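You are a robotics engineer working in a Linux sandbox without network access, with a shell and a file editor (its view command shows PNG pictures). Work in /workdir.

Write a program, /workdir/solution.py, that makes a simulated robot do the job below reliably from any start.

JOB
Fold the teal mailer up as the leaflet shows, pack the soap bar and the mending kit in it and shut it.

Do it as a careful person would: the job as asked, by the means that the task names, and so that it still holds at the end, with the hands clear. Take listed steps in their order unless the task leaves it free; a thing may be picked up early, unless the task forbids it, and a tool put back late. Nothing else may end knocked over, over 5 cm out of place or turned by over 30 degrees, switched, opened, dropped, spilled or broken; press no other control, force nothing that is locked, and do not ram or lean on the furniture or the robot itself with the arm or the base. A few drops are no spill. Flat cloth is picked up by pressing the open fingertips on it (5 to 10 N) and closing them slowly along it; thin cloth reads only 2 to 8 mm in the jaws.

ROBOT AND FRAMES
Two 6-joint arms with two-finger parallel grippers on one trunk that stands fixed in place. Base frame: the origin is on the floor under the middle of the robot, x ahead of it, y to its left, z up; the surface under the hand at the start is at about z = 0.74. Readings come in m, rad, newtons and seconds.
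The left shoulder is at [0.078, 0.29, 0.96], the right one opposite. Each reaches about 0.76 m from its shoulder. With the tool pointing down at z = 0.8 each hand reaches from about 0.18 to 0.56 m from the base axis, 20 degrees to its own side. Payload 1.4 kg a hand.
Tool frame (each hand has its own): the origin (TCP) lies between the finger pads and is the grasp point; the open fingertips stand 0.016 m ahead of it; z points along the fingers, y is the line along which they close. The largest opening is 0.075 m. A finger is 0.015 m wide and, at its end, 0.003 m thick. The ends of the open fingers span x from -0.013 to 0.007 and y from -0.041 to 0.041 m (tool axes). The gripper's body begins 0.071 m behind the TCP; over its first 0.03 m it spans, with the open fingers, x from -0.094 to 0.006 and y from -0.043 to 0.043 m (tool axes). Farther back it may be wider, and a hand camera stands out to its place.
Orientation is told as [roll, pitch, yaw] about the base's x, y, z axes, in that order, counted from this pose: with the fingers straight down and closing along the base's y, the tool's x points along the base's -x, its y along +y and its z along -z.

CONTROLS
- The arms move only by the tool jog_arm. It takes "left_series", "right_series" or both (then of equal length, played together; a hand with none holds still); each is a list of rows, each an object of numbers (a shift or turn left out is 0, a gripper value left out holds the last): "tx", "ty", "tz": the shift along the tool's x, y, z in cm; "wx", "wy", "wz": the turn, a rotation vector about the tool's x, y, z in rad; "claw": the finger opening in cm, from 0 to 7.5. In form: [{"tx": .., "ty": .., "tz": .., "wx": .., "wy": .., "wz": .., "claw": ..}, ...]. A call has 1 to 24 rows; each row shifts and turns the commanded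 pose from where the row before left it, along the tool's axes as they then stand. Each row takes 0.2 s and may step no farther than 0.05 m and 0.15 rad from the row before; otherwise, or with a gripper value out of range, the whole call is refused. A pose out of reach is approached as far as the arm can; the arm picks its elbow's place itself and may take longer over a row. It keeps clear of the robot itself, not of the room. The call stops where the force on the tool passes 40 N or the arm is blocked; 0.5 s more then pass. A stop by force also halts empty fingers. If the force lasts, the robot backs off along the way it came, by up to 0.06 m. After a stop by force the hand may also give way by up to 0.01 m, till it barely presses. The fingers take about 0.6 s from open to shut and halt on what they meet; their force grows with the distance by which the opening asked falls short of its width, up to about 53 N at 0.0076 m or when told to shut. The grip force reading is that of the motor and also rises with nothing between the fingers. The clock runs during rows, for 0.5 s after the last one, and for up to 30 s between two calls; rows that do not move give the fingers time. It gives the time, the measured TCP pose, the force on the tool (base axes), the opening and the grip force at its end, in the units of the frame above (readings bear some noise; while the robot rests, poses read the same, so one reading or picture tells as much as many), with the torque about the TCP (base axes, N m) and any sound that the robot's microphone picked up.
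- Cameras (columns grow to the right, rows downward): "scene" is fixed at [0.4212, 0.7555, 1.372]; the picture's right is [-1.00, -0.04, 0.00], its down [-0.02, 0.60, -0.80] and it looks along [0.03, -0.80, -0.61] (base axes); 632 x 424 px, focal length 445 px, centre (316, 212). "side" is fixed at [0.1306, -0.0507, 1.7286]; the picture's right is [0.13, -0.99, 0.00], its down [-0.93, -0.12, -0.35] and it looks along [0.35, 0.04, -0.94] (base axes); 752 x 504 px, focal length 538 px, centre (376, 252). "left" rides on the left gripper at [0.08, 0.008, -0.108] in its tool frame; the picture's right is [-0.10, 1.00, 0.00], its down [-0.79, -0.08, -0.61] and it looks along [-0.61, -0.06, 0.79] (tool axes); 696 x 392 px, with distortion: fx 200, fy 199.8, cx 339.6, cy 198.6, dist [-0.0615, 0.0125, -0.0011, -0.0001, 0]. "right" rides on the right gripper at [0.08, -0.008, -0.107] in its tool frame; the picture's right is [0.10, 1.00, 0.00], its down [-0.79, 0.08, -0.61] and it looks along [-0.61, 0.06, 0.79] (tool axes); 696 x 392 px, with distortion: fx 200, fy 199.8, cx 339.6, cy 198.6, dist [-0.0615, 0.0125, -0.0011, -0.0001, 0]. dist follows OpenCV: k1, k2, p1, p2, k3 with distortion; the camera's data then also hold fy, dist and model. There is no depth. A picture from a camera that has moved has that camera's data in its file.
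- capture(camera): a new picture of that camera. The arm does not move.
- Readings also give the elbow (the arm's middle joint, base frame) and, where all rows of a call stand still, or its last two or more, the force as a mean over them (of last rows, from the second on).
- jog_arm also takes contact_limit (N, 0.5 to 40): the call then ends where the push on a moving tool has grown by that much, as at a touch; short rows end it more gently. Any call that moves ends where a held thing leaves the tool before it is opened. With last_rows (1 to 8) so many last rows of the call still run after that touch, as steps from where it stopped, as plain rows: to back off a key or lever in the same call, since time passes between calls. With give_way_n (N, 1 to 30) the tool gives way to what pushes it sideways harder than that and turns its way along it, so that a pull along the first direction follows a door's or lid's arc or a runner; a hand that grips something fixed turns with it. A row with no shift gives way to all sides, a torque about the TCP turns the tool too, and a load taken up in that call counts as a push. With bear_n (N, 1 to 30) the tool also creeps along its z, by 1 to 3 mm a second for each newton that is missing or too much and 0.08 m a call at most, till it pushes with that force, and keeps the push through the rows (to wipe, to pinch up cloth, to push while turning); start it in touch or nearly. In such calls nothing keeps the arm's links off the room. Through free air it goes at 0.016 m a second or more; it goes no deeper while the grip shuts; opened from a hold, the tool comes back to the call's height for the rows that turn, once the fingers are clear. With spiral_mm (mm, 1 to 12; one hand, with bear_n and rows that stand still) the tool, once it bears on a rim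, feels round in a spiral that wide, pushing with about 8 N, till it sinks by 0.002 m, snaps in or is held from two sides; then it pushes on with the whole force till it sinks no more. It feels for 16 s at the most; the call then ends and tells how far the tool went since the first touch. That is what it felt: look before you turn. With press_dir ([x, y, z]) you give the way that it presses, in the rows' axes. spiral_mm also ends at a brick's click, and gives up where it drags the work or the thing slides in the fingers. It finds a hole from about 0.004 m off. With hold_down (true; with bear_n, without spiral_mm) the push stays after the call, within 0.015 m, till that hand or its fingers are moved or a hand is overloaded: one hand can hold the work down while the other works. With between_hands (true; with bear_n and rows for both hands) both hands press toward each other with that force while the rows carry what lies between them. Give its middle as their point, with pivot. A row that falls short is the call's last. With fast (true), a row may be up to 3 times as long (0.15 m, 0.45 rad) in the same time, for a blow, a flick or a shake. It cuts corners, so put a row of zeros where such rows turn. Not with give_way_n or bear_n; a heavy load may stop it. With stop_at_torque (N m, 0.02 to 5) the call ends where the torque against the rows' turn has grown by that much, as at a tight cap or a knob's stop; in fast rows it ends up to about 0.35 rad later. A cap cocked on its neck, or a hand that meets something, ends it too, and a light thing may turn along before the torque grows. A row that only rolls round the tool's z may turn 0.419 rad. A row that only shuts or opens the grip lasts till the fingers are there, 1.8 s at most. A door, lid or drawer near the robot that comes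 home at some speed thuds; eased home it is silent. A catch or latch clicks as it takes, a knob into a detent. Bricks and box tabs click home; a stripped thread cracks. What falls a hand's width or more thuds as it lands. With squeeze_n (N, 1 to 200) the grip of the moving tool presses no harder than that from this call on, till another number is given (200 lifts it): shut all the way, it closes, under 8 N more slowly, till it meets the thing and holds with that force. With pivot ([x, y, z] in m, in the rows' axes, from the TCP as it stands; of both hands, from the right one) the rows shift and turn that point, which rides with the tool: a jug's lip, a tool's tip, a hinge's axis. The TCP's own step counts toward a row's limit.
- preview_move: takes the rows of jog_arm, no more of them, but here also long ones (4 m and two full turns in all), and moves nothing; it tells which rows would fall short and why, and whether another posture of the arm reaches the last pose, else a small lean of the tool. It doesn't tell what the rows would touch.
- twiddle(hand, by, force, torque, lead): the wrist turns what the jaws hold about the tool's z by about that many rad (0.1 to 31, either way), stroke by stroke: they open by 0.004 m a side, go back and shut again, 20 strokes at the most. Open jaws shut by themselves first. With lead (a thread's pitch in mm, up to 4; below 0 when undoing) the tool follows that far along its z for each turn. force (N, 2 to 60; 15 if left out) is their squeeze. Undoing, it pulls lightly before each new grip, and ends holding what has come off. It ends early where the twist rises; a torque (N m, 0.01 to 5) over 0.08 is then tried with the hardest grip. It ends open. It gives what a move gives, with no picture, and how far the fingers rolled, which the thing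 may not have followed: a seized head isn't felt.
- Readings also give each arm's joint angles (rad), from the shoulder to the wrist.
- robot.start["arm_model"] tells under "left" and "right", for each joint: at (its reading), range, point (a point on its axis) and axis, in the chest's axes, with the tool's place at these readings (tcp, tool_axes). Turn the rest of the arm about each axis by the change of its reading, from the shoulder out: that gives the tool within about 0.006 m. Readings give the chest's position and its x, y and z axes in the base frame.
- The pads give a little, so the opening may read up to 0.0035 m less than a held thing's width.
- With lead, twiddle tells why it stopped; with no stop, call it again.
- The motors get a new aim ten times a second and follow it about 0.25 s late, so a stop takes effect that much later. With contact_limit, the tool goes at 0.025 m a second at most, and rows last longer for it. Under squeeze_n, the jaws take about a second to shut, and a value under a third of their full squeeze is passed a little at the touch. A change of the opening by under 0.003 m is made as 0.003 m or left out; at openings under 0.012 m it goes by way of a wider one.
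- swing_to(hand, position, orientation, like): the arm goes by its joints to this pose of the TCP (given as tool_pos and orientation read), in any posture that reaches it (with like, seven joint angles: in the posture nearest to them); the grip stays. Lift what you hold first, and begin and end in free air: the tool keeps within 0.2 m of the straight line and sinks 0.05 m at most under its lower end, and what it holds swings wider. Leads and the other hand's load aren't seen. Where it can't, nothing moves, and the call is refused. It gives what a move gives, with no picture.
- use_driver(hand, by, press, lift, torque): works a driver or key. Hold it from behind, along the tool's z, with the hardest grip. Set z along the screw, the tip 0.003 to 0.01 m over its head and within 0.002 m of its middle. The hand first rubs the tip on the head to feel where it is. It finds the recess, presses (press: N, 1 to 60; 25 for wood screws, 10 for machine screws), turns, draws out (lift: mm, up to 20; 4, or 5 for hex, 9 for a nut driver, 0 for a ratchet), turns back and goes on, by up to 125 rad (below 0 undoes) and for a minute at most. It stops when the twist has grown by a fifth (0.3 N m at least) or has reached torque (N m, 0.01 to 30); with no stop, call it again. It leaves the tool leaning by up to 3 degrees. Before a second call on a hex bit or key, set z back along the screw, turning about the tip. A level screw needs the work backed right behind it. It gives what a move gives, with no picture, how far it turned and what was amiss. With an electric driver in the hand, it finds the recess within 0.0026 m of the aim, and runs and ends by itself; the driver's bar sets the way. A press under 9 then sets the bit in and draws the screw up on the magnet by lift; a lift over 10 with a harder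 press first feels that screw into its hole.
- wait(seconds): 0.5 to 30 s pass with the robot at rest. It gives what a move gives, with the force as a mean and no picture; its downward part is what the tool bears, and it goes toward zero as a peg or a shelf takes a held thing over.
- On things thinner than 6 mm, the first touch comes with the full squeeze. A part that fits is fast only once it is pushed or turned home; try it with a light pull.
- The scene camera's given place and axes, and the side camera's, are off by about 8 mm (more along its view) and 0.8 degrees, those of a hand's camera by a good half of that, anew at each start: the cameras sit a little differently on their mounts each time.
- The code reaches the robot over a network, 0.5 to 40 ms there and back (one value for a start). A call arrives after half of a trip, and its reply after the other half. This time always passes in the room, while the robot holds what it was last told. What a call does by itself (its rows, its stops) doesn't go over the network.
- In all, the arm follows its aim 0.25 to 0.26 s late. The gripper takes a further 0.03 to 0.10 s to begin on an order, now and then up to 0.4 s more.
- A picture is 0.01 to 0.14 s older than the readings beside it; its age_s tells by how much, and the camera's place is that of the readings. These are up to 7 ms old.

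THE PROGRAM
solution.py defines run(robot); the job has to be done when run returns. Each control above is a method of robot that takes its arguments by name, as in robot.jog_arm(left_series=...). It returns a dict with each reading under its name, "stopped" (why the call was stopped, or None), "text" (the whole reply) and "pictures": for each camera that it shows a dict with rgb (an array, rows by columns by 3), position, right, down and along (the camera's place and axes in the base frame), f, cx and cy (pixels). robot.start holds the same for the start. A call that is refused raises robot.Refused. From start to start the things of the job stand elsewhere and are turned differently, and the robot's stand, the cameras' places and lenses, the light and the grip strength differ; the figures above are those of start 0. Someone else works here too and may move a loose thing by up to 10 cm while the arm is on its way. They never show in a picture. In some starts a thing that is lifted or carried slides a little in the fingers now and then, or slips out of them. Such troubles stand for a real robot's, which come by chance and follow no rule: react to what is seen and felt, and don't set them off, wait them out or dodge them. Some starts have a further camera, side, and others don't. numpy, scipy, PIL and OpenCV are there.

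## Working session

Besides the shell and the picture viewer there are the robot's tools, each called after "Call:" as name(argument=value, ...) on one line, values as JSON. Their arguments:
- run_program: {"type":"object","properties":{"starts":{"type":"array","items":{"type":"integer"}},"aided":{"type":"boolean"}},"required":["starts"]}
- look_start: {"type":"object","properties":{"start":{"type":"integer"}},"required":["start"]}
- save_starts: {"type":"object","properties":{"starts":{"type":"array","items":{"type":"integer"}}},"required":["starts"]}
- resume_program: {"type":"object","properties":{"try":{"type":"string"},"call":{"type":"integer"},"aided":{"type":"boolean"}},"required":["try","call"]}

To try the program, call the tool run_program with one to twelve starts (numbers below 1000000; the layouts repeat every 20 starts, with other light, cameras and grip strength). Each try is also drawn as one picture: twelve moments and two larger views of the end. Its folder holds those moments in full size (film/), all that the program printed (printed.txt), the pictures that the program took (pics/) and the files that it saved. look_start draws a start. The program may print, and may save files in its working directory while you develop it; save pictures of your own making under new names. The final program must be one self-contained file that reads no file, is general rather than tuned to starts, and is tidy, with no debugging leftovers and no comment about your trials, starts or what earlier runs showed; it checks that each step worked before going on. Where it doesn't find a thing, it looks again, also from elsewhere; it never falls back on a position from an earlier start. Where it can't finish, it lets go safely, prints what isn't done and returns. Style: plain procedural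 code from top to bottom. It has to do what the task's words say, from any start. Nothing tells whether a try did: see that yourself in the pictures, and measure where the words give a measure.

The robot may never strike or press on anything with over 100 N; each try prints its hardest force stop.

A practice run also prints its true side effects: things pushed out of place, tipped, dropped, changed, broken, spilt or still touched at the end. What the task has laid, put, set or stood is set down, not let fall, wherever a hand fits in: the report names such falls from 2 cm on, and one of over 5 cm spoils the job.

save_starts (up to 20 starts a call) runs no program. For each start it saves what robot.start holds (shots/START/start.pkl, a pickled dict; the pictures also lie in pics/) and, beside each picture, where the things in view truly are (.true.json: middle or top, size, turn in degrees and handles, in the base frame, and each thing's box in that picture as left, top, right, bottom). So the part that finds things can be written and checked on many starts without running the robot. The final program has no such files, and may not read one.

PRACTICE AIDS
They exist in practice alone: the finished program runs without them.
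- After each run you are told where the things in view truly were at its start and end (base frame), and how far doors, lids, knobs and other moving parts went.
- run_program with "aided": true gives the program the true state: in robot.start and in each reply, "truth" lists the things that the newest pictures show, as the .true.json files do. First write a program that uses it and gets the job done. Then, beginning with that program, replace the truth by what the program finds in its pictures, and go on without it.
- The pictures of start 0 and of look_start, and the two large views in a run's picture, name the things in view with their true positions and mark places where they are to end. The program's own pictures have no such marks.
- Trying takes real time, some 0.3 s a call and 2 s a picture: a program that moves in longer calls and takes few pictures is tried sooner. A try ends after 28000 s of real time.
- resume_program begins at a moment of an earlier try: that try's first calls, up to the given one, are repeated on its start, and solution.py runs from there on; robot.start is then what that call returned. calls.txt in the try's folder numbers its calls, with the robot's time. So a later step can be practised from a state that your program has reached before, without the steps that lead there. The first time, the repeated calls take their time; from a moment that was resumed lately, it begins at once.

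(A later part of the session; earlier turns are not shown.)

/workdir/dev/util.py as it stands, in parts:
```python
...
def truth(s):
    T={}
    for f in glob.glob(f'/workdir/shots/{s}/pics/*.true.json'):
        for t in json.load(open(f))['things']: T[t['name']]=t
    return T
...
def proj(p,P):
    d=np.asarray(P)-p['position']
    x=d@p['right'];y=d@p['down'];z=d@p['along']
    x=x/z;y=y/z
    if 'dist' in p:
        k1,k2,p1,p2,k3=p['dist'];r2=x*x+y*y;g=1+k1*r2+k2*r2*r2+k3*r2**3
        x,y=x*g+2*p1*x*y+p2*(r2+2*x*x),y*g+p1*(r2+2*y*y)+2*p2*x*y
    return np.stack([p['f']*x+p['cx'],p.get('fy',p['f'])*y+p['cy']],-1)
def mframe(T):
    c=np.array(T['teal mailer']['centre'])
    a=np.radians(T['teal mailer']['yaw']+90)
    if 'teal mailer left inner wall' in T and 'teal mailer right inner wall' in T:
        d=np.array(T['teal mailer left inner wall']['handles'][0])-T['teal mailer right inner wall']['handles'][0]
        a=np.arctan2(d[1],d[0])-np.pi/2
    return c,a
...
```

View /workdir/runs/002_start0/film.png

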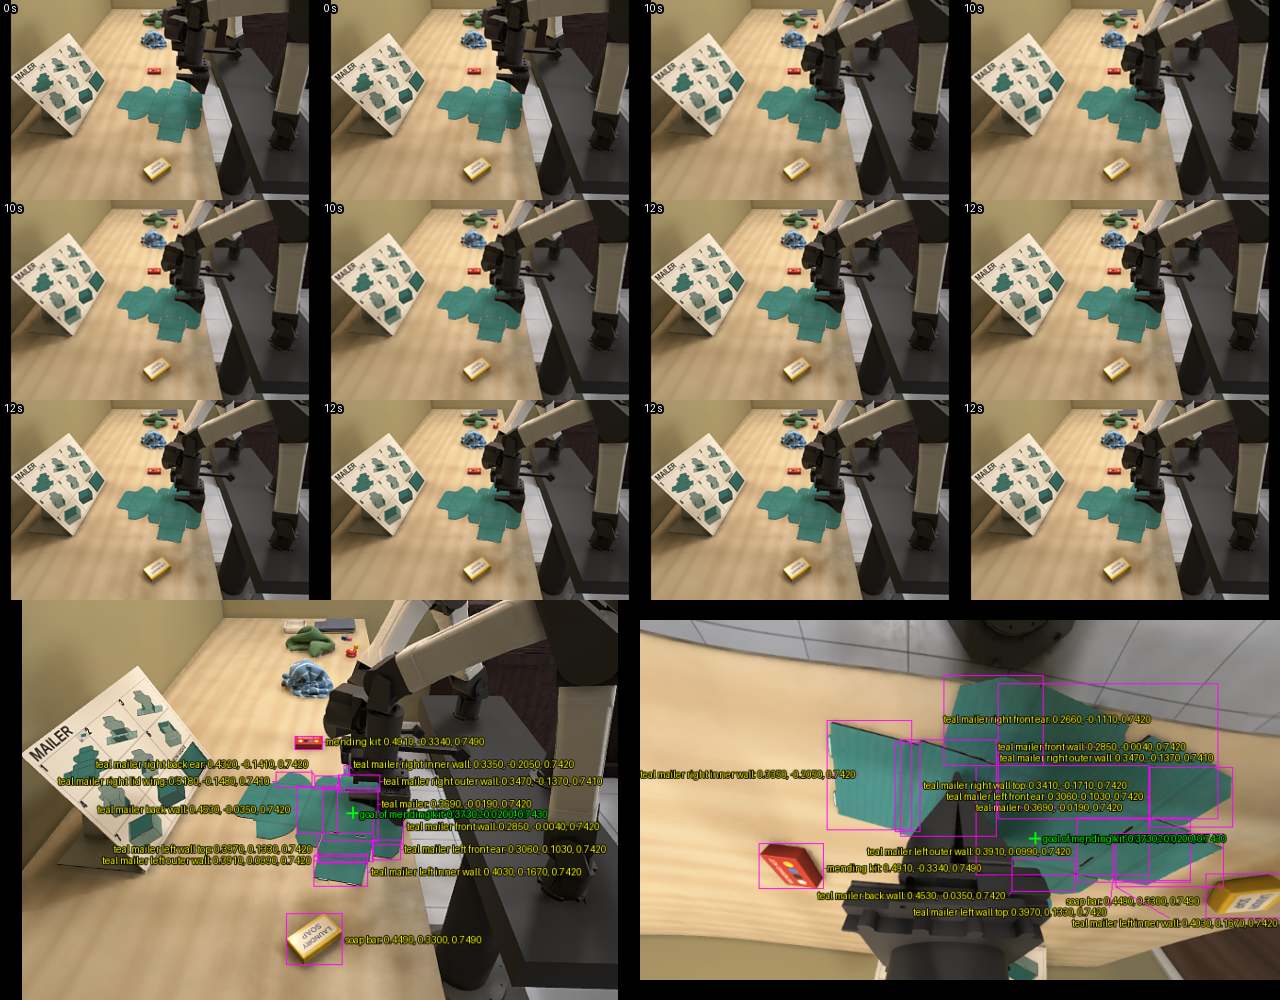

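```bash
cd /workdir; cat > dev/lib.py <<'E'
import numpy as np, cv2, pickle, time, os
from scipy.spatial.transform import Rotation as Rot
R0=np.diag([-1.,1,-1])
H=('left','right')
class G: pass
g=G()
def log(*a):
    with open('log.txt','a') as f: print(*a,file=f)
def rv(v): return Rot.from_rotvec(v).as_matrix()
def vec(R): return Rot.from_matrix(R).as_rotvec()
def rz(a): return rv([0,0,a])
def unit(v): v=np.asarray(v,float); return v/np.linalg.norm(v)
def meas(h,r=None):
    r=r or g.r
    return np.array(r[h+'_tool_pos']), Rot.from_euler('xyz',r[h+'_orientation']).as_matrix()@R0
def init(robot,state=None):
    g.robot=robot; g.r=robot.start; g.n=0; g.pics=[]; g.truth={}; g.hist=[]
    g.cmd={h:meas(h) for h in H} if 'left_tool_pos' in g.r else {}
    g.claw={h:0.075 for h in H}
    if state:
        run,call=state
        st=pickle.load(open(f'/workdir/runs/{run}/state_{call}.pkl','rb'))
        g.cmd,g.claw,g.n,g.r,g.truth=st['cmd'],st['claw'],call,st['r'],st['truth']; g.M=st['M']
    else:
        note(g.r); mframe()
def save():
    pickle.dump(dict(cmd=g.cmd,claw=g.claw,r={k:v for k,v in g.r.items() if k!='pictures'},truth=g.truth,M=g.M),open(f'state_{g.n}.pkl','wb'))
def note(r):
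    g.seen=set()
    for t in r.get('truth',[]) or []:
        n=t['name'].replace('teal mailer ',''); g.truth[n]=t; g.seen.add(n)
def mframe():
    T=g.truth; c=np.array(T['teal mailer']['centre']); c[2]=0.74
    g.M=(c,rz(np.radians(T['teal mailer']['yaw']+90)))
SH={'front wall':'F','back wall':'B','lid':'lid','tuck flap':'tuck'}
for s,S in (('left','L'),('right','R')):
    for a,b in (('outer wall','o'),('wall top','t'),('inner wall','i'),('front ear','fe'),('back ear','be'),('lid wing','w')): SH[s+' '+a]=S+b
def angles():
    s=' '.join(f"{SH[n]}={g.truth[n]['now']:.0f}" for n in SH if n in g.seen and abs(g.truth[n]['now'])>=1)
    if 'teal mailer' in g.seen:
        t=g.truth['teal mailer']; p=toM(t['centre'])
        s+=f" | base {p[0]:.0f},{p[1]:.0f},{p[2]:.0f} yaw {t['yaw']} tilt {t['tilt']}"
    return s
def W(p): return g.M[0]+g.M[1]@(np.asarray(p,float)/1000)
def toM(p): return g.M[1].T@(np.asarray(p)-g.M[0])*1000
def frame(z,y=None,x=None):
    """tool rotation in the mailer frame from z and y (or x)"""
    z=unit(z)
    if y is not None: x=unit(np.cross(y,z)); y=np.cross(z,x)
    else: y=unit(np.cross(z,x)); x=np.cross(y,z)
    return np.stack([x,y,z],1)
def P(p,R,tip=(0,0,16)):
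    """world pose that puts tool point tip (mm) at mailer point p (mm)"""
    Rw=g.M[1]@R
    return W(p)-Rw@(np.asarray(tip,float)/1000),Rw
def tipM(h,tip=(0,0,16),cmd=False):
    p,R=g.cmd[h] if cmd else meas(h); return toM(p+R@(np.asarray(tip,float)/1000))
def call(name,**k):
    r=getattr(g.robot,name)(**k); g.n+=1; note(r)
    if 'left_tool_pos' in r: g.r=r
    return r
def interp(a,b,t): return a[0]+(b[0]-a[0])*t, a[1]@rv(vec(a[1].T@b[1])*t)
def go(left=None,right=None,v=0.15,w=0.7,lc=None,rc=None,tag='',hold=0,**kw):
    """left/right: pose or list of poses (same count)"""
    paths={h:([p] if isinstance(p,tuple) else list(p)) for h,p in zip(H,(left,right)) if p is not None}
    claws=dict(left=lc,right=rc)
    for h in H:
        if claws[h] is not None:
            g.claw[h]=claws[h]/1000
            if h not in paths: paths[h]=[g.cmd[h]]
    n=max(len(p) for p in paths.values())
    for h in paths: paths[h]=paths[h]+[paths[h][-1]]*(n-len(paths[h]))
    seq={h:[] for h in paths}; cur={h:g.cmd[h] for h in paths}
    for i in range(n):
        k=1
        for h in paths:
            a,b=cur[h],paths[h][i]
            k=max(k,np.linalg.norm(b[0]-a[0])/min(v*0.2,0.049),np.linalg.norm(vec(a[1].T@b[1]))/min(w*0.2,0.148))
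        k=int(np.ceil(k-1e-6))
        for h in paths:
            seq[h]+=[interp(cur[h],paths[h][i],(j+1)/k) for j in range(k)]; cur[h]=paths[h][i]
    for h in seq: seq[h]+=[seq[h][-1]]*hold
    N=len(next(iter(seq.values())))
    for s in range(0,N,24):
        args={}; old=dict(g.cmd)
        for h in seq:
            rows=[]; a=g.cmd[h]
            for b in seq[h][s:s+24]:
                t=a[1].T@(b[0]-a[0])*100; q=vec(a[1].T@b[1])
                row=dict(tx=t[0],ty=t[1],tz=t[2],wx=q[0],wy=q[1],wz=q[2])
                if claws[h] is not None: row['claw']=claws[h]/10
                rows.append({k:float(x) for k,x in row.items()}); a=b
            args[h+'_series']=rows; g.cmd[h]=a
        r=call('jog_arm',**args,**kw)
        extra=[l for l in r['text'].split('\n') if not l.startswith(('time','left_','right_','chest','left joints','right joints'))]
        if r['stopped'] or 'bear_n' in kw or any('short' in l for l in extra):
            for h in seq:
                m=meas(h)
                if 'bear_n' in kw and not r['stopped']:
                    z=g.cmd[h][1][:,2]; g.cmd[h]=(g.cmd[h][0]+z*(z@(m[0]-g.cmd[h][0])),g.cmd[h][1]); continue
                pts=[old[h]]+seq[h][s:s+24]
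                c=[interp(a,b,t) for a,b in zip(pts,pts[1:]) for t in np.linspace(0,1,40)]
                g.cmd[h]=min(c,key=lambda p:np.linalg.norm(p[0]-m[0])+0.05*np.linalg.norm(vec(p[1].T@m[1])))
        report(tag,list(seq),extra); save()
        if r['stopped']: break
    return r
def report(tag='',hands=H,extra=()):
    s=f"#{g.n} t={g.r['time']:.0f} {tag}"
    for h in hands:
        p=tipM(h); e=p-tipM(h,cmd=True); F=g.M[1].T@g.r[h+'_wrist_force']
        s+=f" {h[0].upper()} {np.round(p,1).tolist()} e{np.round(e).astype(int).tolist()} F{np.round(F).astype(int).tolist()} o{g.r[h+'_opening']*1000:.1f}"
    log(s,'|',angles(),*[e[:110] for e in extra])
def snap(*cams,tag=''):
    for c in cams:
        r=call('capture',camera=c); p=r['pictures'][c]
        g.pics.append((c,f'{g.n} {tag}',p['rgb']))
        pickle.dump(dict(pic=p,cam=c,r={k:v for k,v in g.r.items() if k not in('pictures','text')},truth=r.get('truth'),tag=tag),open(f'pic_{g.n:03d}.pkl','wb'))
        if c not in H:
            from util import proj
            q=proj(p,W([40,0,40])); x=int(np.clip(q[0]-160,0,p['rgb'].shape[1]-320)); y=int(np.clip(q[1]-110,0,p['rgb'].shape[0]-200))
            g.pics[-1]=(c,f'{g.n} {tag}',p['rgb'][y:y+200,x:x+320])
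    log(f'#{g.n} snap',cams,tag,angles()); save(); montage()
    return p
def montage(cols=3):
    w,h=600,350
    ims=[]
    for c,t,im in g.pics:
        im=cv2.resize(im,(w,h),interpolation=cv2.INTER_CUBIC).copy(); cv2.putText(im,c+' '+t,(4,18),0,0.6,(255,255,0),2); ims.append(im)
    for k in range(0,len(ims),12):
        a=ims[k:k+12]
        while len(a)%cols: a.append(0*ims[0])
        cv2.imwrite(f'/workdir/v/m{k//12}.png',np.vstack([np.hstack(a[i:i+cols]) for i in range(0,len(a),cols)])[...,::-1])
def rel(h,d,R=None):
    p,Q=g.cmd[h]; return p+g.M[1]@(np.asarray(d,float)/1000),Q
DOWN=R0
E
cat > solution.py <<'E'
import sys; sys.path.insert(0,'/workdir/dev')
from lib import *
def run(robot):
    init(robot)
    # left hand looks at right gripper
    Rl=frame([0,-1,-0.15],x=[0,0,1])
    go(right=P([0,-70,110],DOWN),left=P([0,200,150],DOWN))
    go(left=P([0,70,110],Rl))
    snap('left','scene',tag='open')
    go(rc=0,hold=3); snap('left','right',tag='shut')
    go(right=P([0,-70,110],rz(np.radians(85))@DOWN)); snap('left','scene',tag='shut')
    go(rc=75,hold=3); snap('left',tag='open')
    go(right=P([0,-70,110],rz(np.radians(-70))@DOWN)); snap('left',tag='open')
    go(rc=0,hold=3); snap('left',tag='shut')
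E
```

```text
(no output)
```

Call:
run_program(starts=[0], aided=true)

```text
start 0: the program ran to its end; ended at 19 s after 16 calls; force stops 0; side effects: none; picture: runs/003_start0/film.png
truly, at the start (base frame, m): teal mailer middle [0.369, -0.019, 0.741], turned -100.0 degrees; soap bar middle [0.449, 0.33, 0.749], turned 41.0 degrees; teal mailer inside top [0.373, -0.02, 0.743], turned -100.0 degrees; mending kit middle [0.491, -0.334, 0.749], turned -180.0 degrees; teal mailer right outer wall middle [0.347, -0.137, 0.741], turned to -0.0 degrees (shut 90.0, open 0.0); teal mailer right front ear middle [0.266, -0.111, 0.741], turned to -0.0 degrees (shut 90.0, open 0.0); teal mailer right wall top middle [0.341, -0.171, 0.741], turned to 0.0 degrees (shut 90.0, open 0.0); teal mailer right inner wall middle [0.335, -0.205, 0.741], turned to 0.0 degrees (shut 90.0, open 0.0); teal mailer left front ear middle [0.306, 0.103, 0.741], turned to -0.0 degrees (shut 90.0, open 0.0); teal mailer right back ear middle [0.432, -0.141, 0.741], turned to 0.0 degrees (shut 90.0, open 0.0); teal mailer front wall middle [0.285, -0.004, 0.741], turned to 0.0 degrees (shut 90.0, open 0.0); teal mailer left wall top middle [0.397, 0.133, 0.741], turned to 0.0 degrees (shut 90.0, open 0.0); teal mailer left outer wall middle [0.391, 0.099, 0.741], turned to -0.0 degrees (shut 90.0, open 0.0); teal mailer left inner wall middle [0.403, 0.167, 0.741], turned to 0.0 degrees (shut 90.0, open 0.0); teal mailer back wall middle [0.453, -0.035, 0.741], turned to -0.0 degrees (shut 90.0, open 0.0); teal mailer right lid wing middle [0.518, -0.148, 0.741], turned to 0.0 degrees (shut 90.0, open 0.0)
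truly, at the end (base frame, m): teal mailer middle [0.369, -0.019, 0.741], turned -100.0 degrees; soap bar middle [0.449, 0.33, 0.749], turned 41.0 degrees; teal mailer inside top [0.373, -0.02, 0.743], turned -100.0 degrees; mending kit middle [0.491, -0.334, 0.749], turned -180.0 degrees; teal mailer left outer wall middle [0.391, 0.099, 0.741], turned to -0.0 degrees (shut 90.0, open 0.0); teal mailer left wall top middle [0.397, 0.133, 0.741], turned to 0.0 degrees (shut 90.0, open 0.0); teal mailer right outer wall middle [0.347, -0.137, 0.741], turned to -0.0 degrees (shut 90.0, open 0.0); teal mailer left front ear middle [0.306, 0.103, 0.741], turned to -0.0 degrees (shut 90.0, open 0.0); teal mailer left back ear middle [0.471, 0.073, 0.741], turned to 0.0 degrees (shut 90.0, open 0.0); teal mailer right wall top middle [0.341, -0.171, 0.741], turned to 0.0 degrees (shut 90.0, open 0.0); teal mailer left inner wall middle [0.403, 0.167, 0.741], turned to 0.0 degrees (shut 90.0, open 0.0); teal mailer right back ear middle [0.432, -0.141, 0.741], turned to 0.0 degrees (shut 90.0, open 0.0); teal mailer right front ear middle [0.266, -0.111, 0.741], turned to -0.0 degrees (shut 90.0, open 0.0); teal mailer front wall middle [0.285, -0.004, 0.741], turned to 0.0 degrees (shut 90.0, open 0.0); teal mailer back wall middle [0.453, -0.035, 0.741], turned to -0.0 degrees (shut 90.0, open 0.0); teal mailer right inner wall middle [0.335, -0.205, 0.741], turned to 0.0 degrees (shut 90.0, open 0.0)
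truly, parts that move: teal mailer right outer wall turns from 90 (shut) to 0 (open) degrees: -0 at the start, -0 to -0 on the way, -0 at the end; teal mailer right front ear turns from 90 (shut) to 0 (open) degrees: -0 at the start, -0 to -0 on the way, -0 at the end; teal mailer right wall top turns from 90 (shut) to 0 (open) degrees: 0 at the start, 0 to 0 on the way, 0 at the end; teal mailer right inner wall turns from 90 (shut) to 0 (open) degrees: 0 at the start, 0 to 0 on the way, 0 at the end; teal mailer left front ear turns from 90 (shut) to 0 (open) degrees: -0 at the start, -0 to -0 on the way, -0 at the end; teal mailer right back ear turns from 90 (shut) to 0 (open) degrees: 0 at the start, 0 to 0 on the way, 0 at the end; teal mailer front wall turns from 90 (shut) to 0 (open) degrees: 0 at the start, 0 to 0 on the way, 0 at the end; teal mailer left wall top turns from 90 (shut) to 0 (open) degrees: 0 at the start, 0 to 0 on the way, 0 at the end
```

```bash
cd /workdir; cat > dev/l.sh <<'E'
#!/bin/bash
d=$(ls -d /workdir/runs/*/ | sort | tail -1); echo $d; cat $d/log.txt | cut -c1-${1:-260}
E
chmod +x dev/l.sh; dev/l.sh
```

```text
/workdir/runs/003_start0/
#1 t=2  L [-4.4, 198.1, 152.0] e[-4, -2, 2] F[-7, 0, -2] o75.0 R [-4.1, -72.0, 111.9] e[-4, -2, 2] F[-5, -3, -1] o75.0 |  | base 0,0,1 yaw -100.0 tilt 0
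#2 t=5  L [1.2, 71.1, 101.3] e[1, 1, -9] F[2, 1, -2] o75.0 |  | base 0,0,1 yaw -100.0 tilt 0
#4 snap ('left', 'scene') open  | base 0,0,1 yaw -100.0 tilt 0
#5 t=7  R [-1.7, -71.2, 111.3] e[-2, -1, 1] F[-2, -2, 0] o0.0 |  | base 0,0,1 yaw -100.0 tilt 0
#7 snap ('left', 'right') shut  | base 0,0,1 yaw -100.0 tilt 0
#8 t=10  R [1.1, -70.2, 106.3] e[1, 0, -4] F[4, 4, 0] o0.0 |  | base 0,0,1 yaw -100.0 tilt 0
#10 snap ('left', 'scene') shut  | base 0,0,1 yaw -100.0 tilt 0
#11 t=12  R [0.7, -70.0, 107.0] e[1, 0, -3] F[2, 2, 0] o75.0 |  | base 0,0,1 yaw -100.0 tilt 0
#12 snap ('left',) open  | base 0,0,1 yaw -100.0 tilt 0
#13 t=17  R [0.3, -70.1, 107.8] e[0, 0, -2] F[4, 3, 0] o75.0 |  | base 0,0,1 yaw -100.0 tilt 0
#14 snap ('left',) open  | base 0,0,1 yaw -100.0 tilt 0
#15 t=19  R [-0.3, -70.4, 106.9] e[0, 0, -3] F[1, 0, -1] o0.0 |  | base 0,0,1 yaw -100.0 tilt 0
#16 snap ('left',) shut  | base 0,0,1 yaw -100.0 tilt 0
```

View /workdir/v/m0.png

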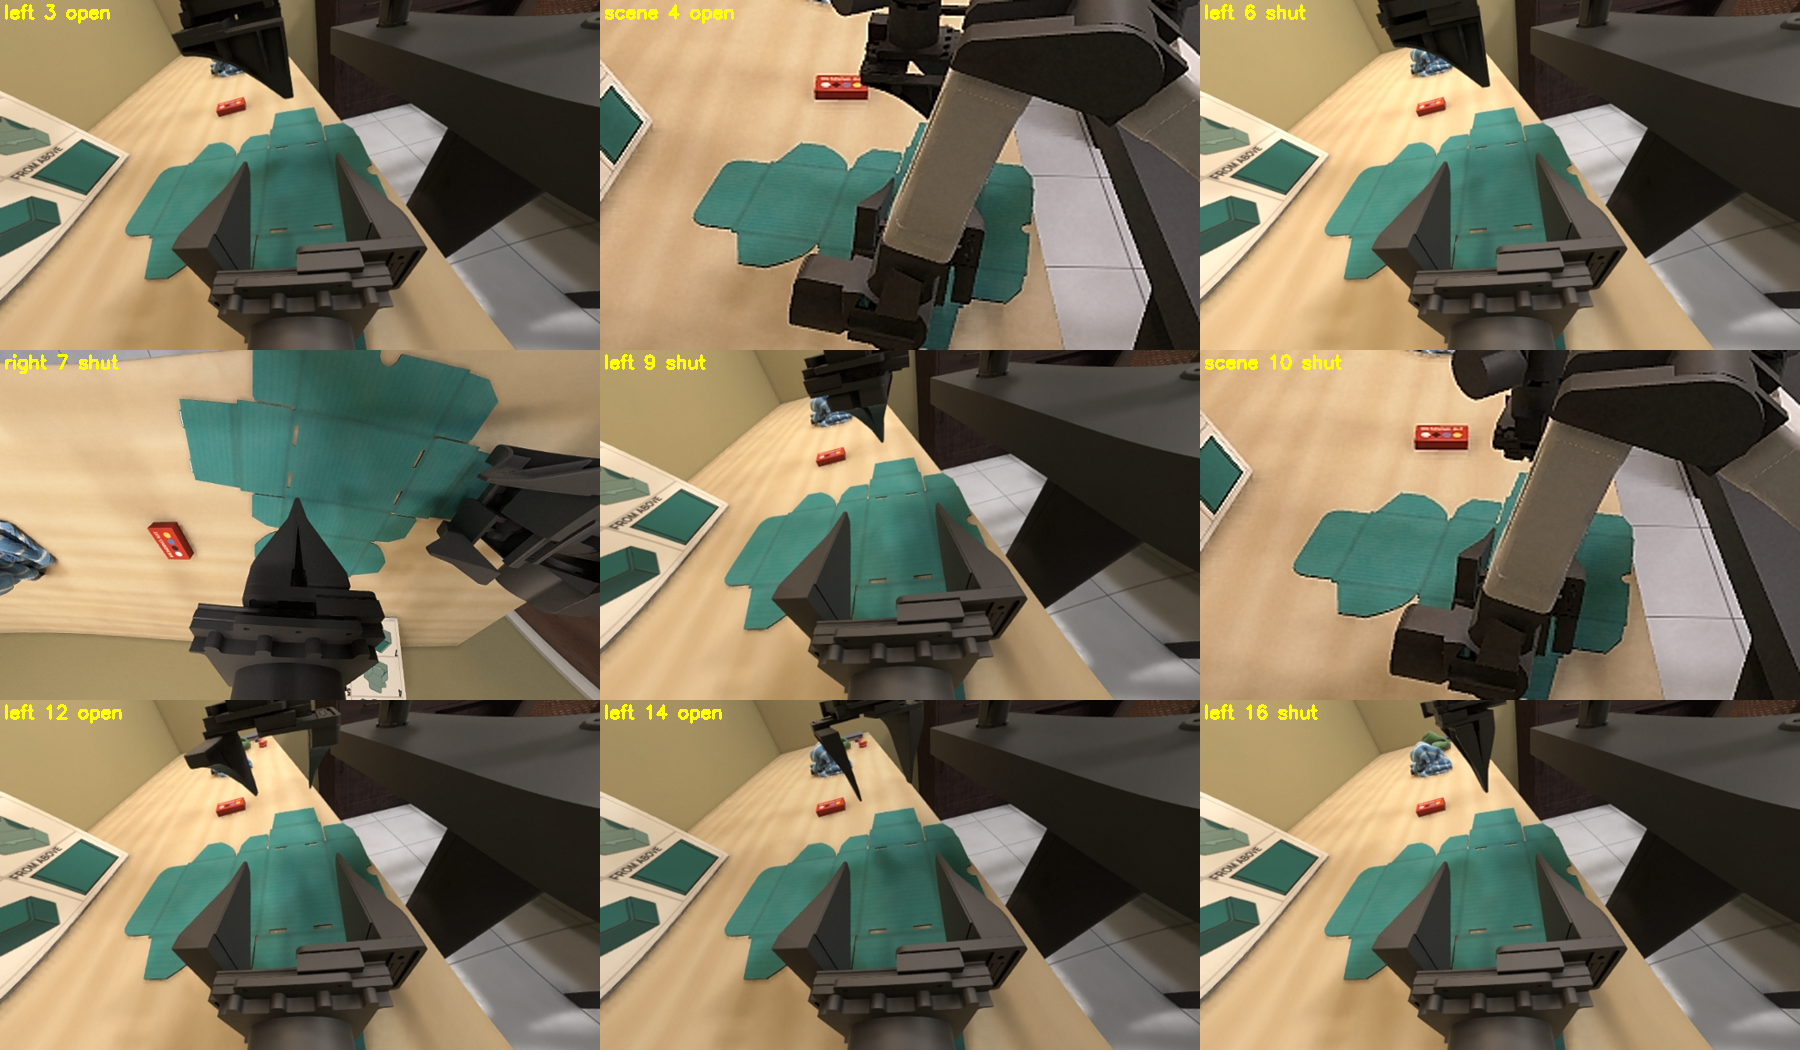

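```bash
cd /workdir; cat > solution.py <<'E'
import sys; sys.path.insert(0,'/workdir/dev')
from lib import *
def run(robot):
    init(robot)
    a=np.radians(30)
    R=frame([0,np.sin(a),-np.cos(a)],x=[-1,0,0]); tip=(-3,-39,16)
    go(left=P([0,50,40],DOWN),right=P([0,-235,40],R,tip),lc=0)
    go(left=P([0,50,-15],DOWN),right=P([0,-235,8],R,tip),v=0.05)
    snap('right','scene')
    go(right=P([0,-235,-3],R,tip),v=0.02); log(tipM('right',tip))
    go(right=P([0,-222,-3],R,tip),v=0.02); log(tipM('right',tip))
    snap('right')
    go(right=P([0,-212,-3],R,tip),v=0.02); log(tipM('right',tip))
    snap('right')
    go(right=P([0,-202,-3],R,tip),v=0.02); log(tipM('right',tip))
    snap('right')
    go(right=P([0,-202,15],R,tip),v=0.02); log(tipM('right',tip))
    snap('right','scene')
    go(right=P([0,-195,35],R,tip),v=0.02); log(tipM('right',tip))
    snap('right','scene')
E
```

```text
(no output)
```

Call:
run_program(starts=[0], aided=true)

```text
start 0: the program ran to its end; ended at 13 s after 17 calls; force stops 0; side effects: mailer is still touched; picture: runs/004_start0/film.png
truly, at the start (base frame, m): teal mailer middle [0.369, -0.019, 0.741], turned -100.0 degrees; soap bar middle [0.449, 0.33, 0.749], turned 41.0 degrees; teal mailer inside top [0.373, -0.02, 0.743], turned -100.0 degrees; mending kit middle [0.491, -0.334, 0.749], turned -180.0 degrees; teal mailer right outer wall middle [0.347, -0.137, 0.741], turned to -0.0 degrees (shut 90.0, open 0.0); teal mailer right front ear middle [0.266, -0.111, 0.741], turned to -0.0 degrees (shut 90.0, open 0.0); teal mailer right wall top middle [0.341, -0.171, 0.741], turned to 0.0 degrees (shut 90.0, open 0.0); teal mailer right inner wall middle [0.335, -0.205, 0.741], turned to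 0.0 degrees (shut 90.0, open 0.0); teal mailer left front ear middle [0.306, 0.103, 0.741], turned to -0.0 degrees (shut 90.0, open 0.0); teal mailer right back ear middle [0.432, -0.141, 0.741], turned to 0.0 degrees (shut 90.0, open 0.0); teal mailer front wall middle [0.285, -0.004, 0.741], turned to 0.0 degrees (shut 90.0, open 0.0); teal mailer left wall top middle [0.397, 0.133, 0.741], turned to 0.0 degrees (shut 90.0, open 0.0); teal mailer left outer wall middle [0.391, 0.099, 0.741], turned to -0.0 degrees (shut 90.0, open 0.0); teal mailer left inner wall middle [0.403, 0.167, 0.741], turned to 0.0 degrees (shut 90.0, open 0.0); teal mailer back wall middle [0.453, -0.035, 0.741], turned to -0.0 degrees (shut 90.0, open 0.0); teal mailer right lid wing middle [0.518, -0.148, 0.741], turned to 0.0 degrees (shut 90.0, open 0.0)
truly, at the end (base frame, m): teal mailer middle [0.369, -0.019, 0.741], turned -100.0 degrees; soap bar middle [0.449, 0.33, 0.749], turned 41.0 degrees; teal mailer inside top [0.373, -0.02, 0.743], turned -100.0 degrees; mending kit middle [0.491, -0.334, 0.749], turned -180.0 degrees; teal mailer right inner wall middle [0.334, -0.205, 0.742], turned to -0.0 degrees (shut 90.0, open 0.0); teal mailer right wall top middle [0.341, -0.171, 0.742], turned to -0.0 degrees (shut 90.0, open 0.0); teal mailer left outer wall middle [0.391, 0.099, 0.741], turned to 0.0 degrees (shut 90.0, open 0.0); teal mailer right outer wall middle [0.347, -0.137, 0.742], turned to 0.0 degrees (shut 90.0, open 0.0); teal mailer back wall middle [0.453, -0.034, 0.741], turned to 0.0 degrees (shut 90.0, open 0.0); teal mailer left back ear middle [0.471, 0.073, 0.742], turned to 0.0 degrees (shut 90.0, open 0.0); teal mailer front wall middle [0.285, -0.003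, 0.742], turned to 0.0 degrees (shut 90.0, open 0.0); teal mailer left wall top middle [0.397, 0.133, 0.741], turned to -0.0 degrees (shut 90.0, open 0.0); teal mailer left front ear middle [0.306, 0.103, 0.742], turned to 0.0 degrees (shut 90.0, open 0.0); teal mailer right front ear middle [0.266, -0.111, 0.742], turned to -0.0 degrees (shut 90.0, open 0.0); teal mailer right back ear middle [0.432, -0.141, 0.742], turned to 0.0 degrees (shut 90.0, open 0.0); teal mailer left inner wall middle [0.403, 0.167, 0.742], turned to -0.0 degrees (shut 90.0, open 0.0)
truly, parts that move: teal mailer right outer wall turns from 90 (shut) to 0 (open) degrees: -0 at the start, -0 to -0 on the way, 0 at the end; teal mailer right front ear turns from 90 (shut) to 0 (open) degrees: -0 at the start, -0 to -0 on the way, -0 at the end; teal mailer right wall top turns from 90 (shut) to 0 (open) degrees: 0 at the start, 0 to 0 on the way, -0 at the end; teal mailer right inner wall turns from 90 (shut) to 0 (open) degrees: 0 at the start, 0 to 0 on the way, -0 at the end; teal mailer left front ear turns from 90 (shut) to 0 (open) degrees: -0 at the start, -0 to -0 on the way, 0 at the end; teal mailer right back ear turns from 90 (shut) to 0 (open) degrees: 0 at the start, 0 to 0 on the way, 0 at the end; teal mailer front wall turns from 90 (shut) to 0 (open) degrees: 0 at the start, 0 to 0 on the way, 0 at the end; teal mailer left wall top turns from 90 (shut) to 0 (open) degrees: 0 at the start, 0 to 0 on the way, -0 at the end
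```

```bash
cd /workdir; dev/l.sh
```

```text
/workdir/runs/004_start0/
#1 t=2  L [-2.1, 53.0, 43.5] e[-2, 3, 4] F[-6, 3, 0] o0.0 R [-0.7, -200.9, 62.7] e[2, 0, 3] F[0, 1, 1] o75.0 |  | base 0,0,1 yaw -100.0 tilt 0
#2 t=4  L [3.7, 49.2, 4.5] e[4, -1, 20] F[-1, 2, 8] o0.0 R [0.6, -201.7, 30.1] e[4, 0, 3] F[-1, 0, 1] o75.0 |  | base 0,0,1 yaw -100.0 tilt 0
#4 snap ('right', 'scene')   | base 0,0,1 yaw -100.0 tilt 0
#5 t=5  R [-0.9, -202.0, 20.3] e[2, -1, 4] F[0, 0, 4] o75.0 |  | base 0,0,1 yaw -100.0 tilt 0
[   1.99748116 -236.08554868    1.37150073]
#6 t=7  R [-0.8, -199.1, 19.4] e[2, -11, 3] F[0, -5, 8] o75.0 |  | base 0,0,1 yaw -100.0 tilt 0
[   1.59235097 -233.49845418    1.0013999 ]
#7 snap ('right',)   | base 0,0,1 yaw -100.0 tilt 0
#8 t=8  R [-0.9, -197.8, 18.2] e[2, -20, 2] F[0, -9, 10] o75.0 |  | base 0,0,1 yaw -100.0 tilt 0
[   1.31422327 -232.94978114    1.17293733]
#9 snap ('right',)   | base 0,0,1 yaw -100.0 tilt 0
#10 t=9  R [-1.0, -196.0, 16.7] e[2, -28, 0] F[0, -10, 11] o75.0 |  | base 0,0,1 yaw -100.0 tilt 0
[   1.1858958  -231.81210035    0.96904593]
#11 snap ('right',)   | base 0,0,1 yaw -100.0 tilt 0
#12 t=11  R [-4.7, -171.9, 29.3] e[-2, -4, -5] F[2, 0, -2] o75.0 |  | base 0,0,1 yaw -100.0 tilt 0
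[  -1.76788629 -205.99482306   10.390607  ]
#14 snap ('right', 'scene')   | base 0,0,1 yaw -100.0 tilt 0
#15 t=13  R [-6.0, -165.1, 49.2] e[-3, -4, -5] F[0, -1, -3] o75.0 |  | base 0,0,1 yaw -100.0 tilt 0
[  -3.2100916  -199.14216726   30.22402846]
#17 snap ('right', 'scene')   | base 0,0,1 yaw -100.0 tilt 0
```

View /workdir/v/m0.png

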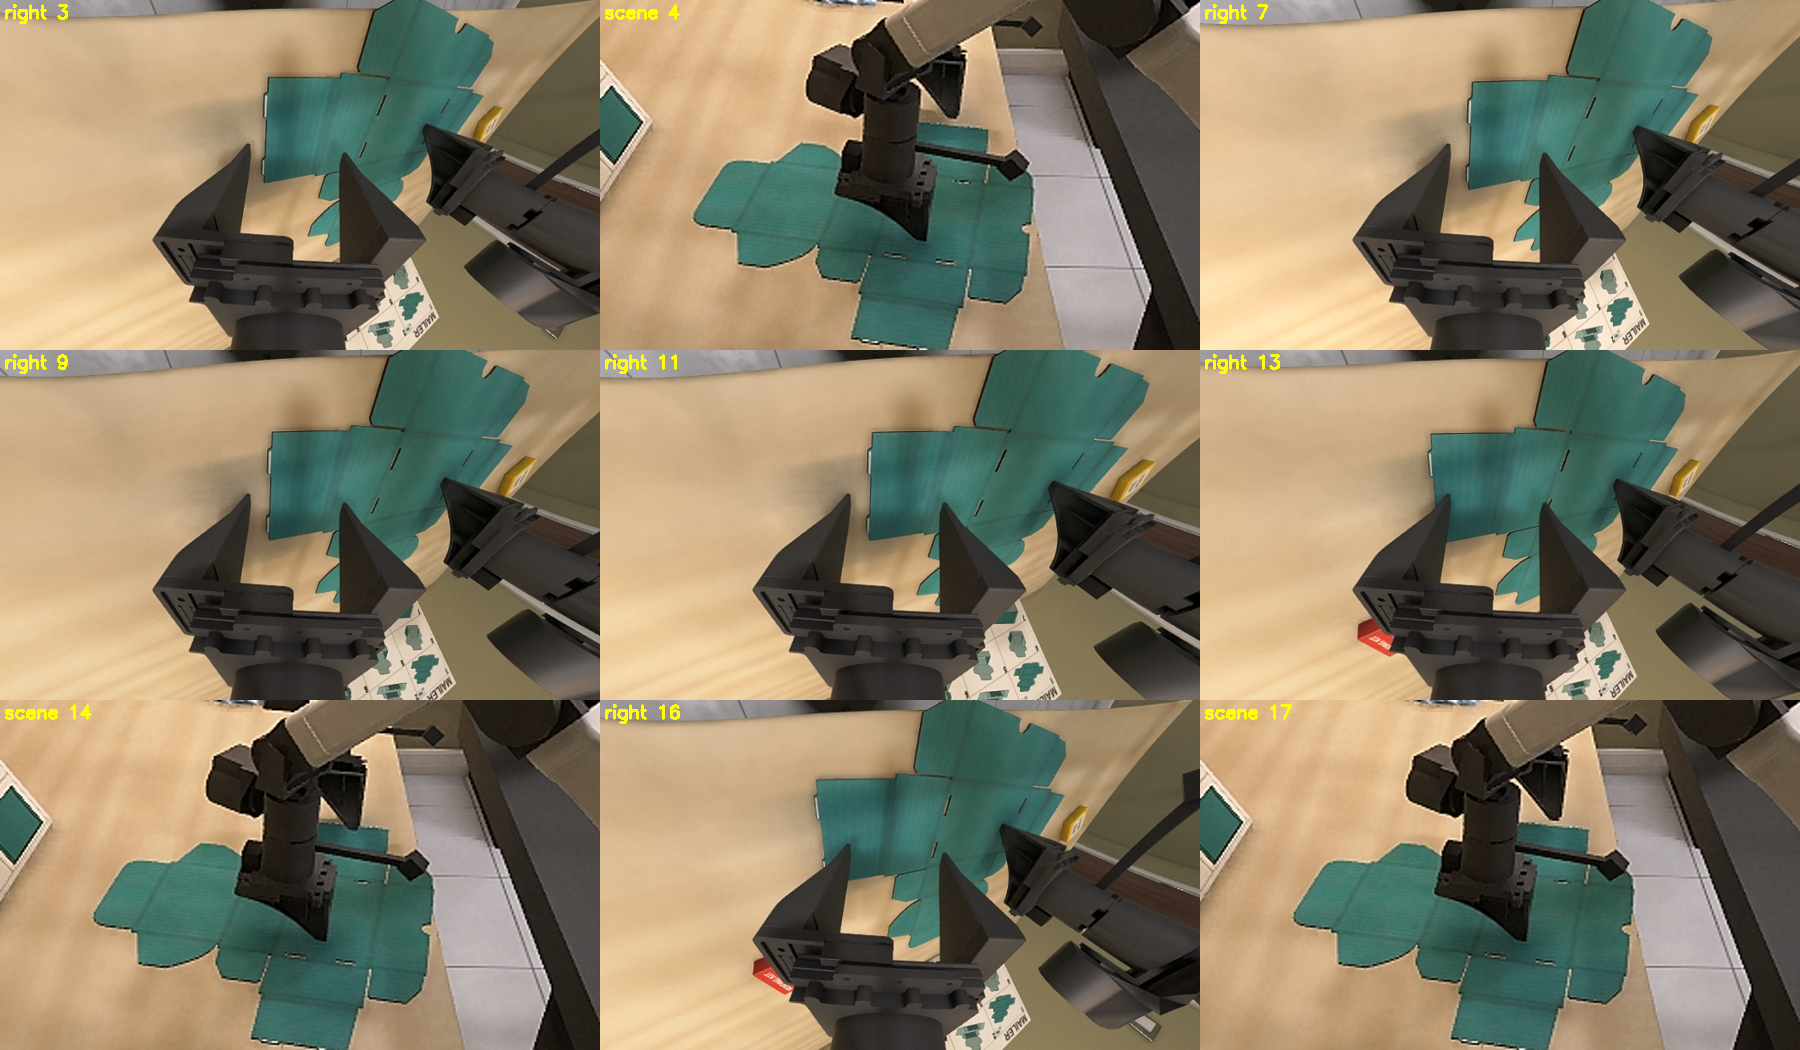

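```bash
cd /workdir; cat > solution.py <<'E'
import sys; sys.path.insert(0,'/workdir/dev')
from lib import *
def run(robot):
    init(robot)
    rng=np.random.default_rng(1)
    for h,s in (('right',-1),('left',1)):
        o='left' if h=='right' else 'right'
        go(**{o:P([-20,-s*330,200],DOWN),h:P([0,s*100,150],DOWN)},v=0.24)
        for i in range(16):
            p=[rng.uniform(-80,130),s*rng.uniform(-30,190),rng.uniform(50,130)]
            yaw=-s*rng.uniform(-30,100); t=rng.uniform(-0.45,0.45,2)
            R=rv([t[0],t[1],0])@rz(np.radians(yaw))@DOWN
            go(**{h:P(p,R)},v=0.24,hold=1,**{h[0]+'c':75 if i%2 else 0})
            snap(h)
E
```

```text
(no output)
```

Call:
run_program(starts=[0], aided=true)

```text
start 0: the program ran to its end; ended at 73 s after 66 calls; force stops 0; side effects: none; picture: runs/005_start0/film.png
truly, at the start (base frame, m): teal mailer middle [0.369, -0.019, 0.741], turned -100.0 degrees; soap bar middle [0.449, 0.33, 0.749], turned 41.0 degrees; teal mailer inside top [0.373, -0.02, 0.743], turned -100.0 degrees; mending kit middle [0.491, -0.334, 0.749], turned -180.0 degrees; teal mailer right outer wall middle [0.347, -0.137, 0.741], turned to -0.0 degrees (shut 90.0, open 0.0); teal mailer right front ear middle [0.266, -0.111, 0.741], turned to -0.0 degrees (shut 90.0, open 0.0); teal mailer right wall top middle [0.341, -0.171, 0.741], turned to 0.0 degrees (shut 90.0, open 0.0); teal mailer right inner wall middle [0.335, -0.205, 0.741], turned to 0.0 degrees (shut 90.0, open 0.0); teal mailer left front ear middle [0.306, 0.103, 0.741], turned to -0.0 degrees (shut 90.0, open 0.0); teal mailer right back ear middle [0.432, -0.141, 0.741], turned to 0.0 degrees (shut 90.0, open 0.0);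 teal mailer front wall middle [0.285, -0.004, 0.741], turned to 0.0 degrees (shut 90.0, open 0.0); teal mailer left wall top middle [0.397, 0.133, 0.741], turned to 0.0 degrees (shut 90.0, open 0.0); teal mailer left outer wall middle [0.391, 0.099, 0.741], turned to -0.0 degrees (shut 90.0, open 0.0); teal mailer left inner wall middle [0.403, 0.167, 0.741], turned to 0.0 degrees (shut 90.0, open 0.0); teal mailer back wall middle [0.453, -0.035, 0.741], turned to -0.0 degrees (shut 90.0, open 0.0); teal mailer right lid wing middle [0.518, -0.148, 0.741], turned to 0.0 degrees (shut 90.0, open 0.0)
truly, at the end (base frame, m): teal mailer middle [0.369, -0.019, 0.741], turned -100.0 degrees; soap bar middle [0.449, 0.33, 0.749], turned 41.0 degrees; teal mailer inside top [0.373, -0.02, 0.743], turned -100.0 degrees; mending kit middle [0.491, -0.334, 0.749], turned -180.0 degrees; teal mailer back wall middle [0.453, -0.035, 0.741], turned to -0.0 degrees (shut 90.0, open 0.0); teal mailer left back ear middle [0.471, 0.073, 0.741], turned to 0.0 degrees (shut 90.0, open 0.0); teal mailer lid middle [0.536, -0.05, 0.741], turned to -0.0 degrees (shut 90.0, open 0.0); teal mailer left lid wing middle [0.554, 0.049, 0.741], turned to 0.0 degrees (shut 90.0, open 0.0); teal mailer left outer wall middle [0.391, 0.099, 0.741], turned to -0.0 degrees (shut 90.0, open 0.0); teal mailer tuck flap middle [0.614, -0.064, 0.741], turned to -0.0 degrees (shut 90.0, open 0.0); teal mailer right lid wing middle [0.518, -0.148, 0.741], turned to 0.0 degrees (shut 90.0, open 0.0); teal mailer right back ear middle [0.432, -0.141, 0.741], turned to 0.0 degrees (shut 90.0, open 0.0); teal mailer left wall top middle [0.397, 0.133, 0.741], turned to 0.0 degrees (shut 90.0, open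 0.0); teal mailer left inner wall middle [0.403, 0.167, 0.741], turned to 0.0 degrees (shut 90.0, open 0.0); teal mailer right outer wall middle [0.347, -0.137, 0.741], turned to -0.0 degrees (shut 90.0, open 0.0); teal mailer front wall middle [0.285, -0.004, 0.741], turned to 0.0 degrees (shut 90.0, open 0.0)
truly, parts that move: teal mailer right outer wall turns from 90 (shut) to 0 (open) degrees: -0 at the start, -0 to -0 on the way, -0 at the end; teal mailer right front ear turns from 90 (shut) to 0 (open) degrees: -0 at the start, -0 to -0 on the way, -0 at the end; teal mailer right wall top turns from 90 (shut) to 0 (open) degrees: 0 at the start, 0 to 0 on the way, 0 at the end; teal mailer right inner wall turns from 90 (shut) to 0 (open) degrees: 0 at the start, 0 to 0 on the way, 0 at the end; teal mailer left front ear turns from 90 (shut) to 0 (open) degrees: -0 at the start, -0 to -0 on the way, -0 at the end; teal mailer right back ear turns from 90 (shut) to 0 (open) degrees: 0 at the start, 0 to 0 on the way, 0 at the end; teal mailer front wall turns from 90 (shut) to 0 (open) degrees: 0 at the start, 0 to 0 on the way, 0 at the end; teal mailer left wall top turns from 90 (shut) to 0 (open) degrees: 0 at the start, 0 to 0 on the way, 0 at the end
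```

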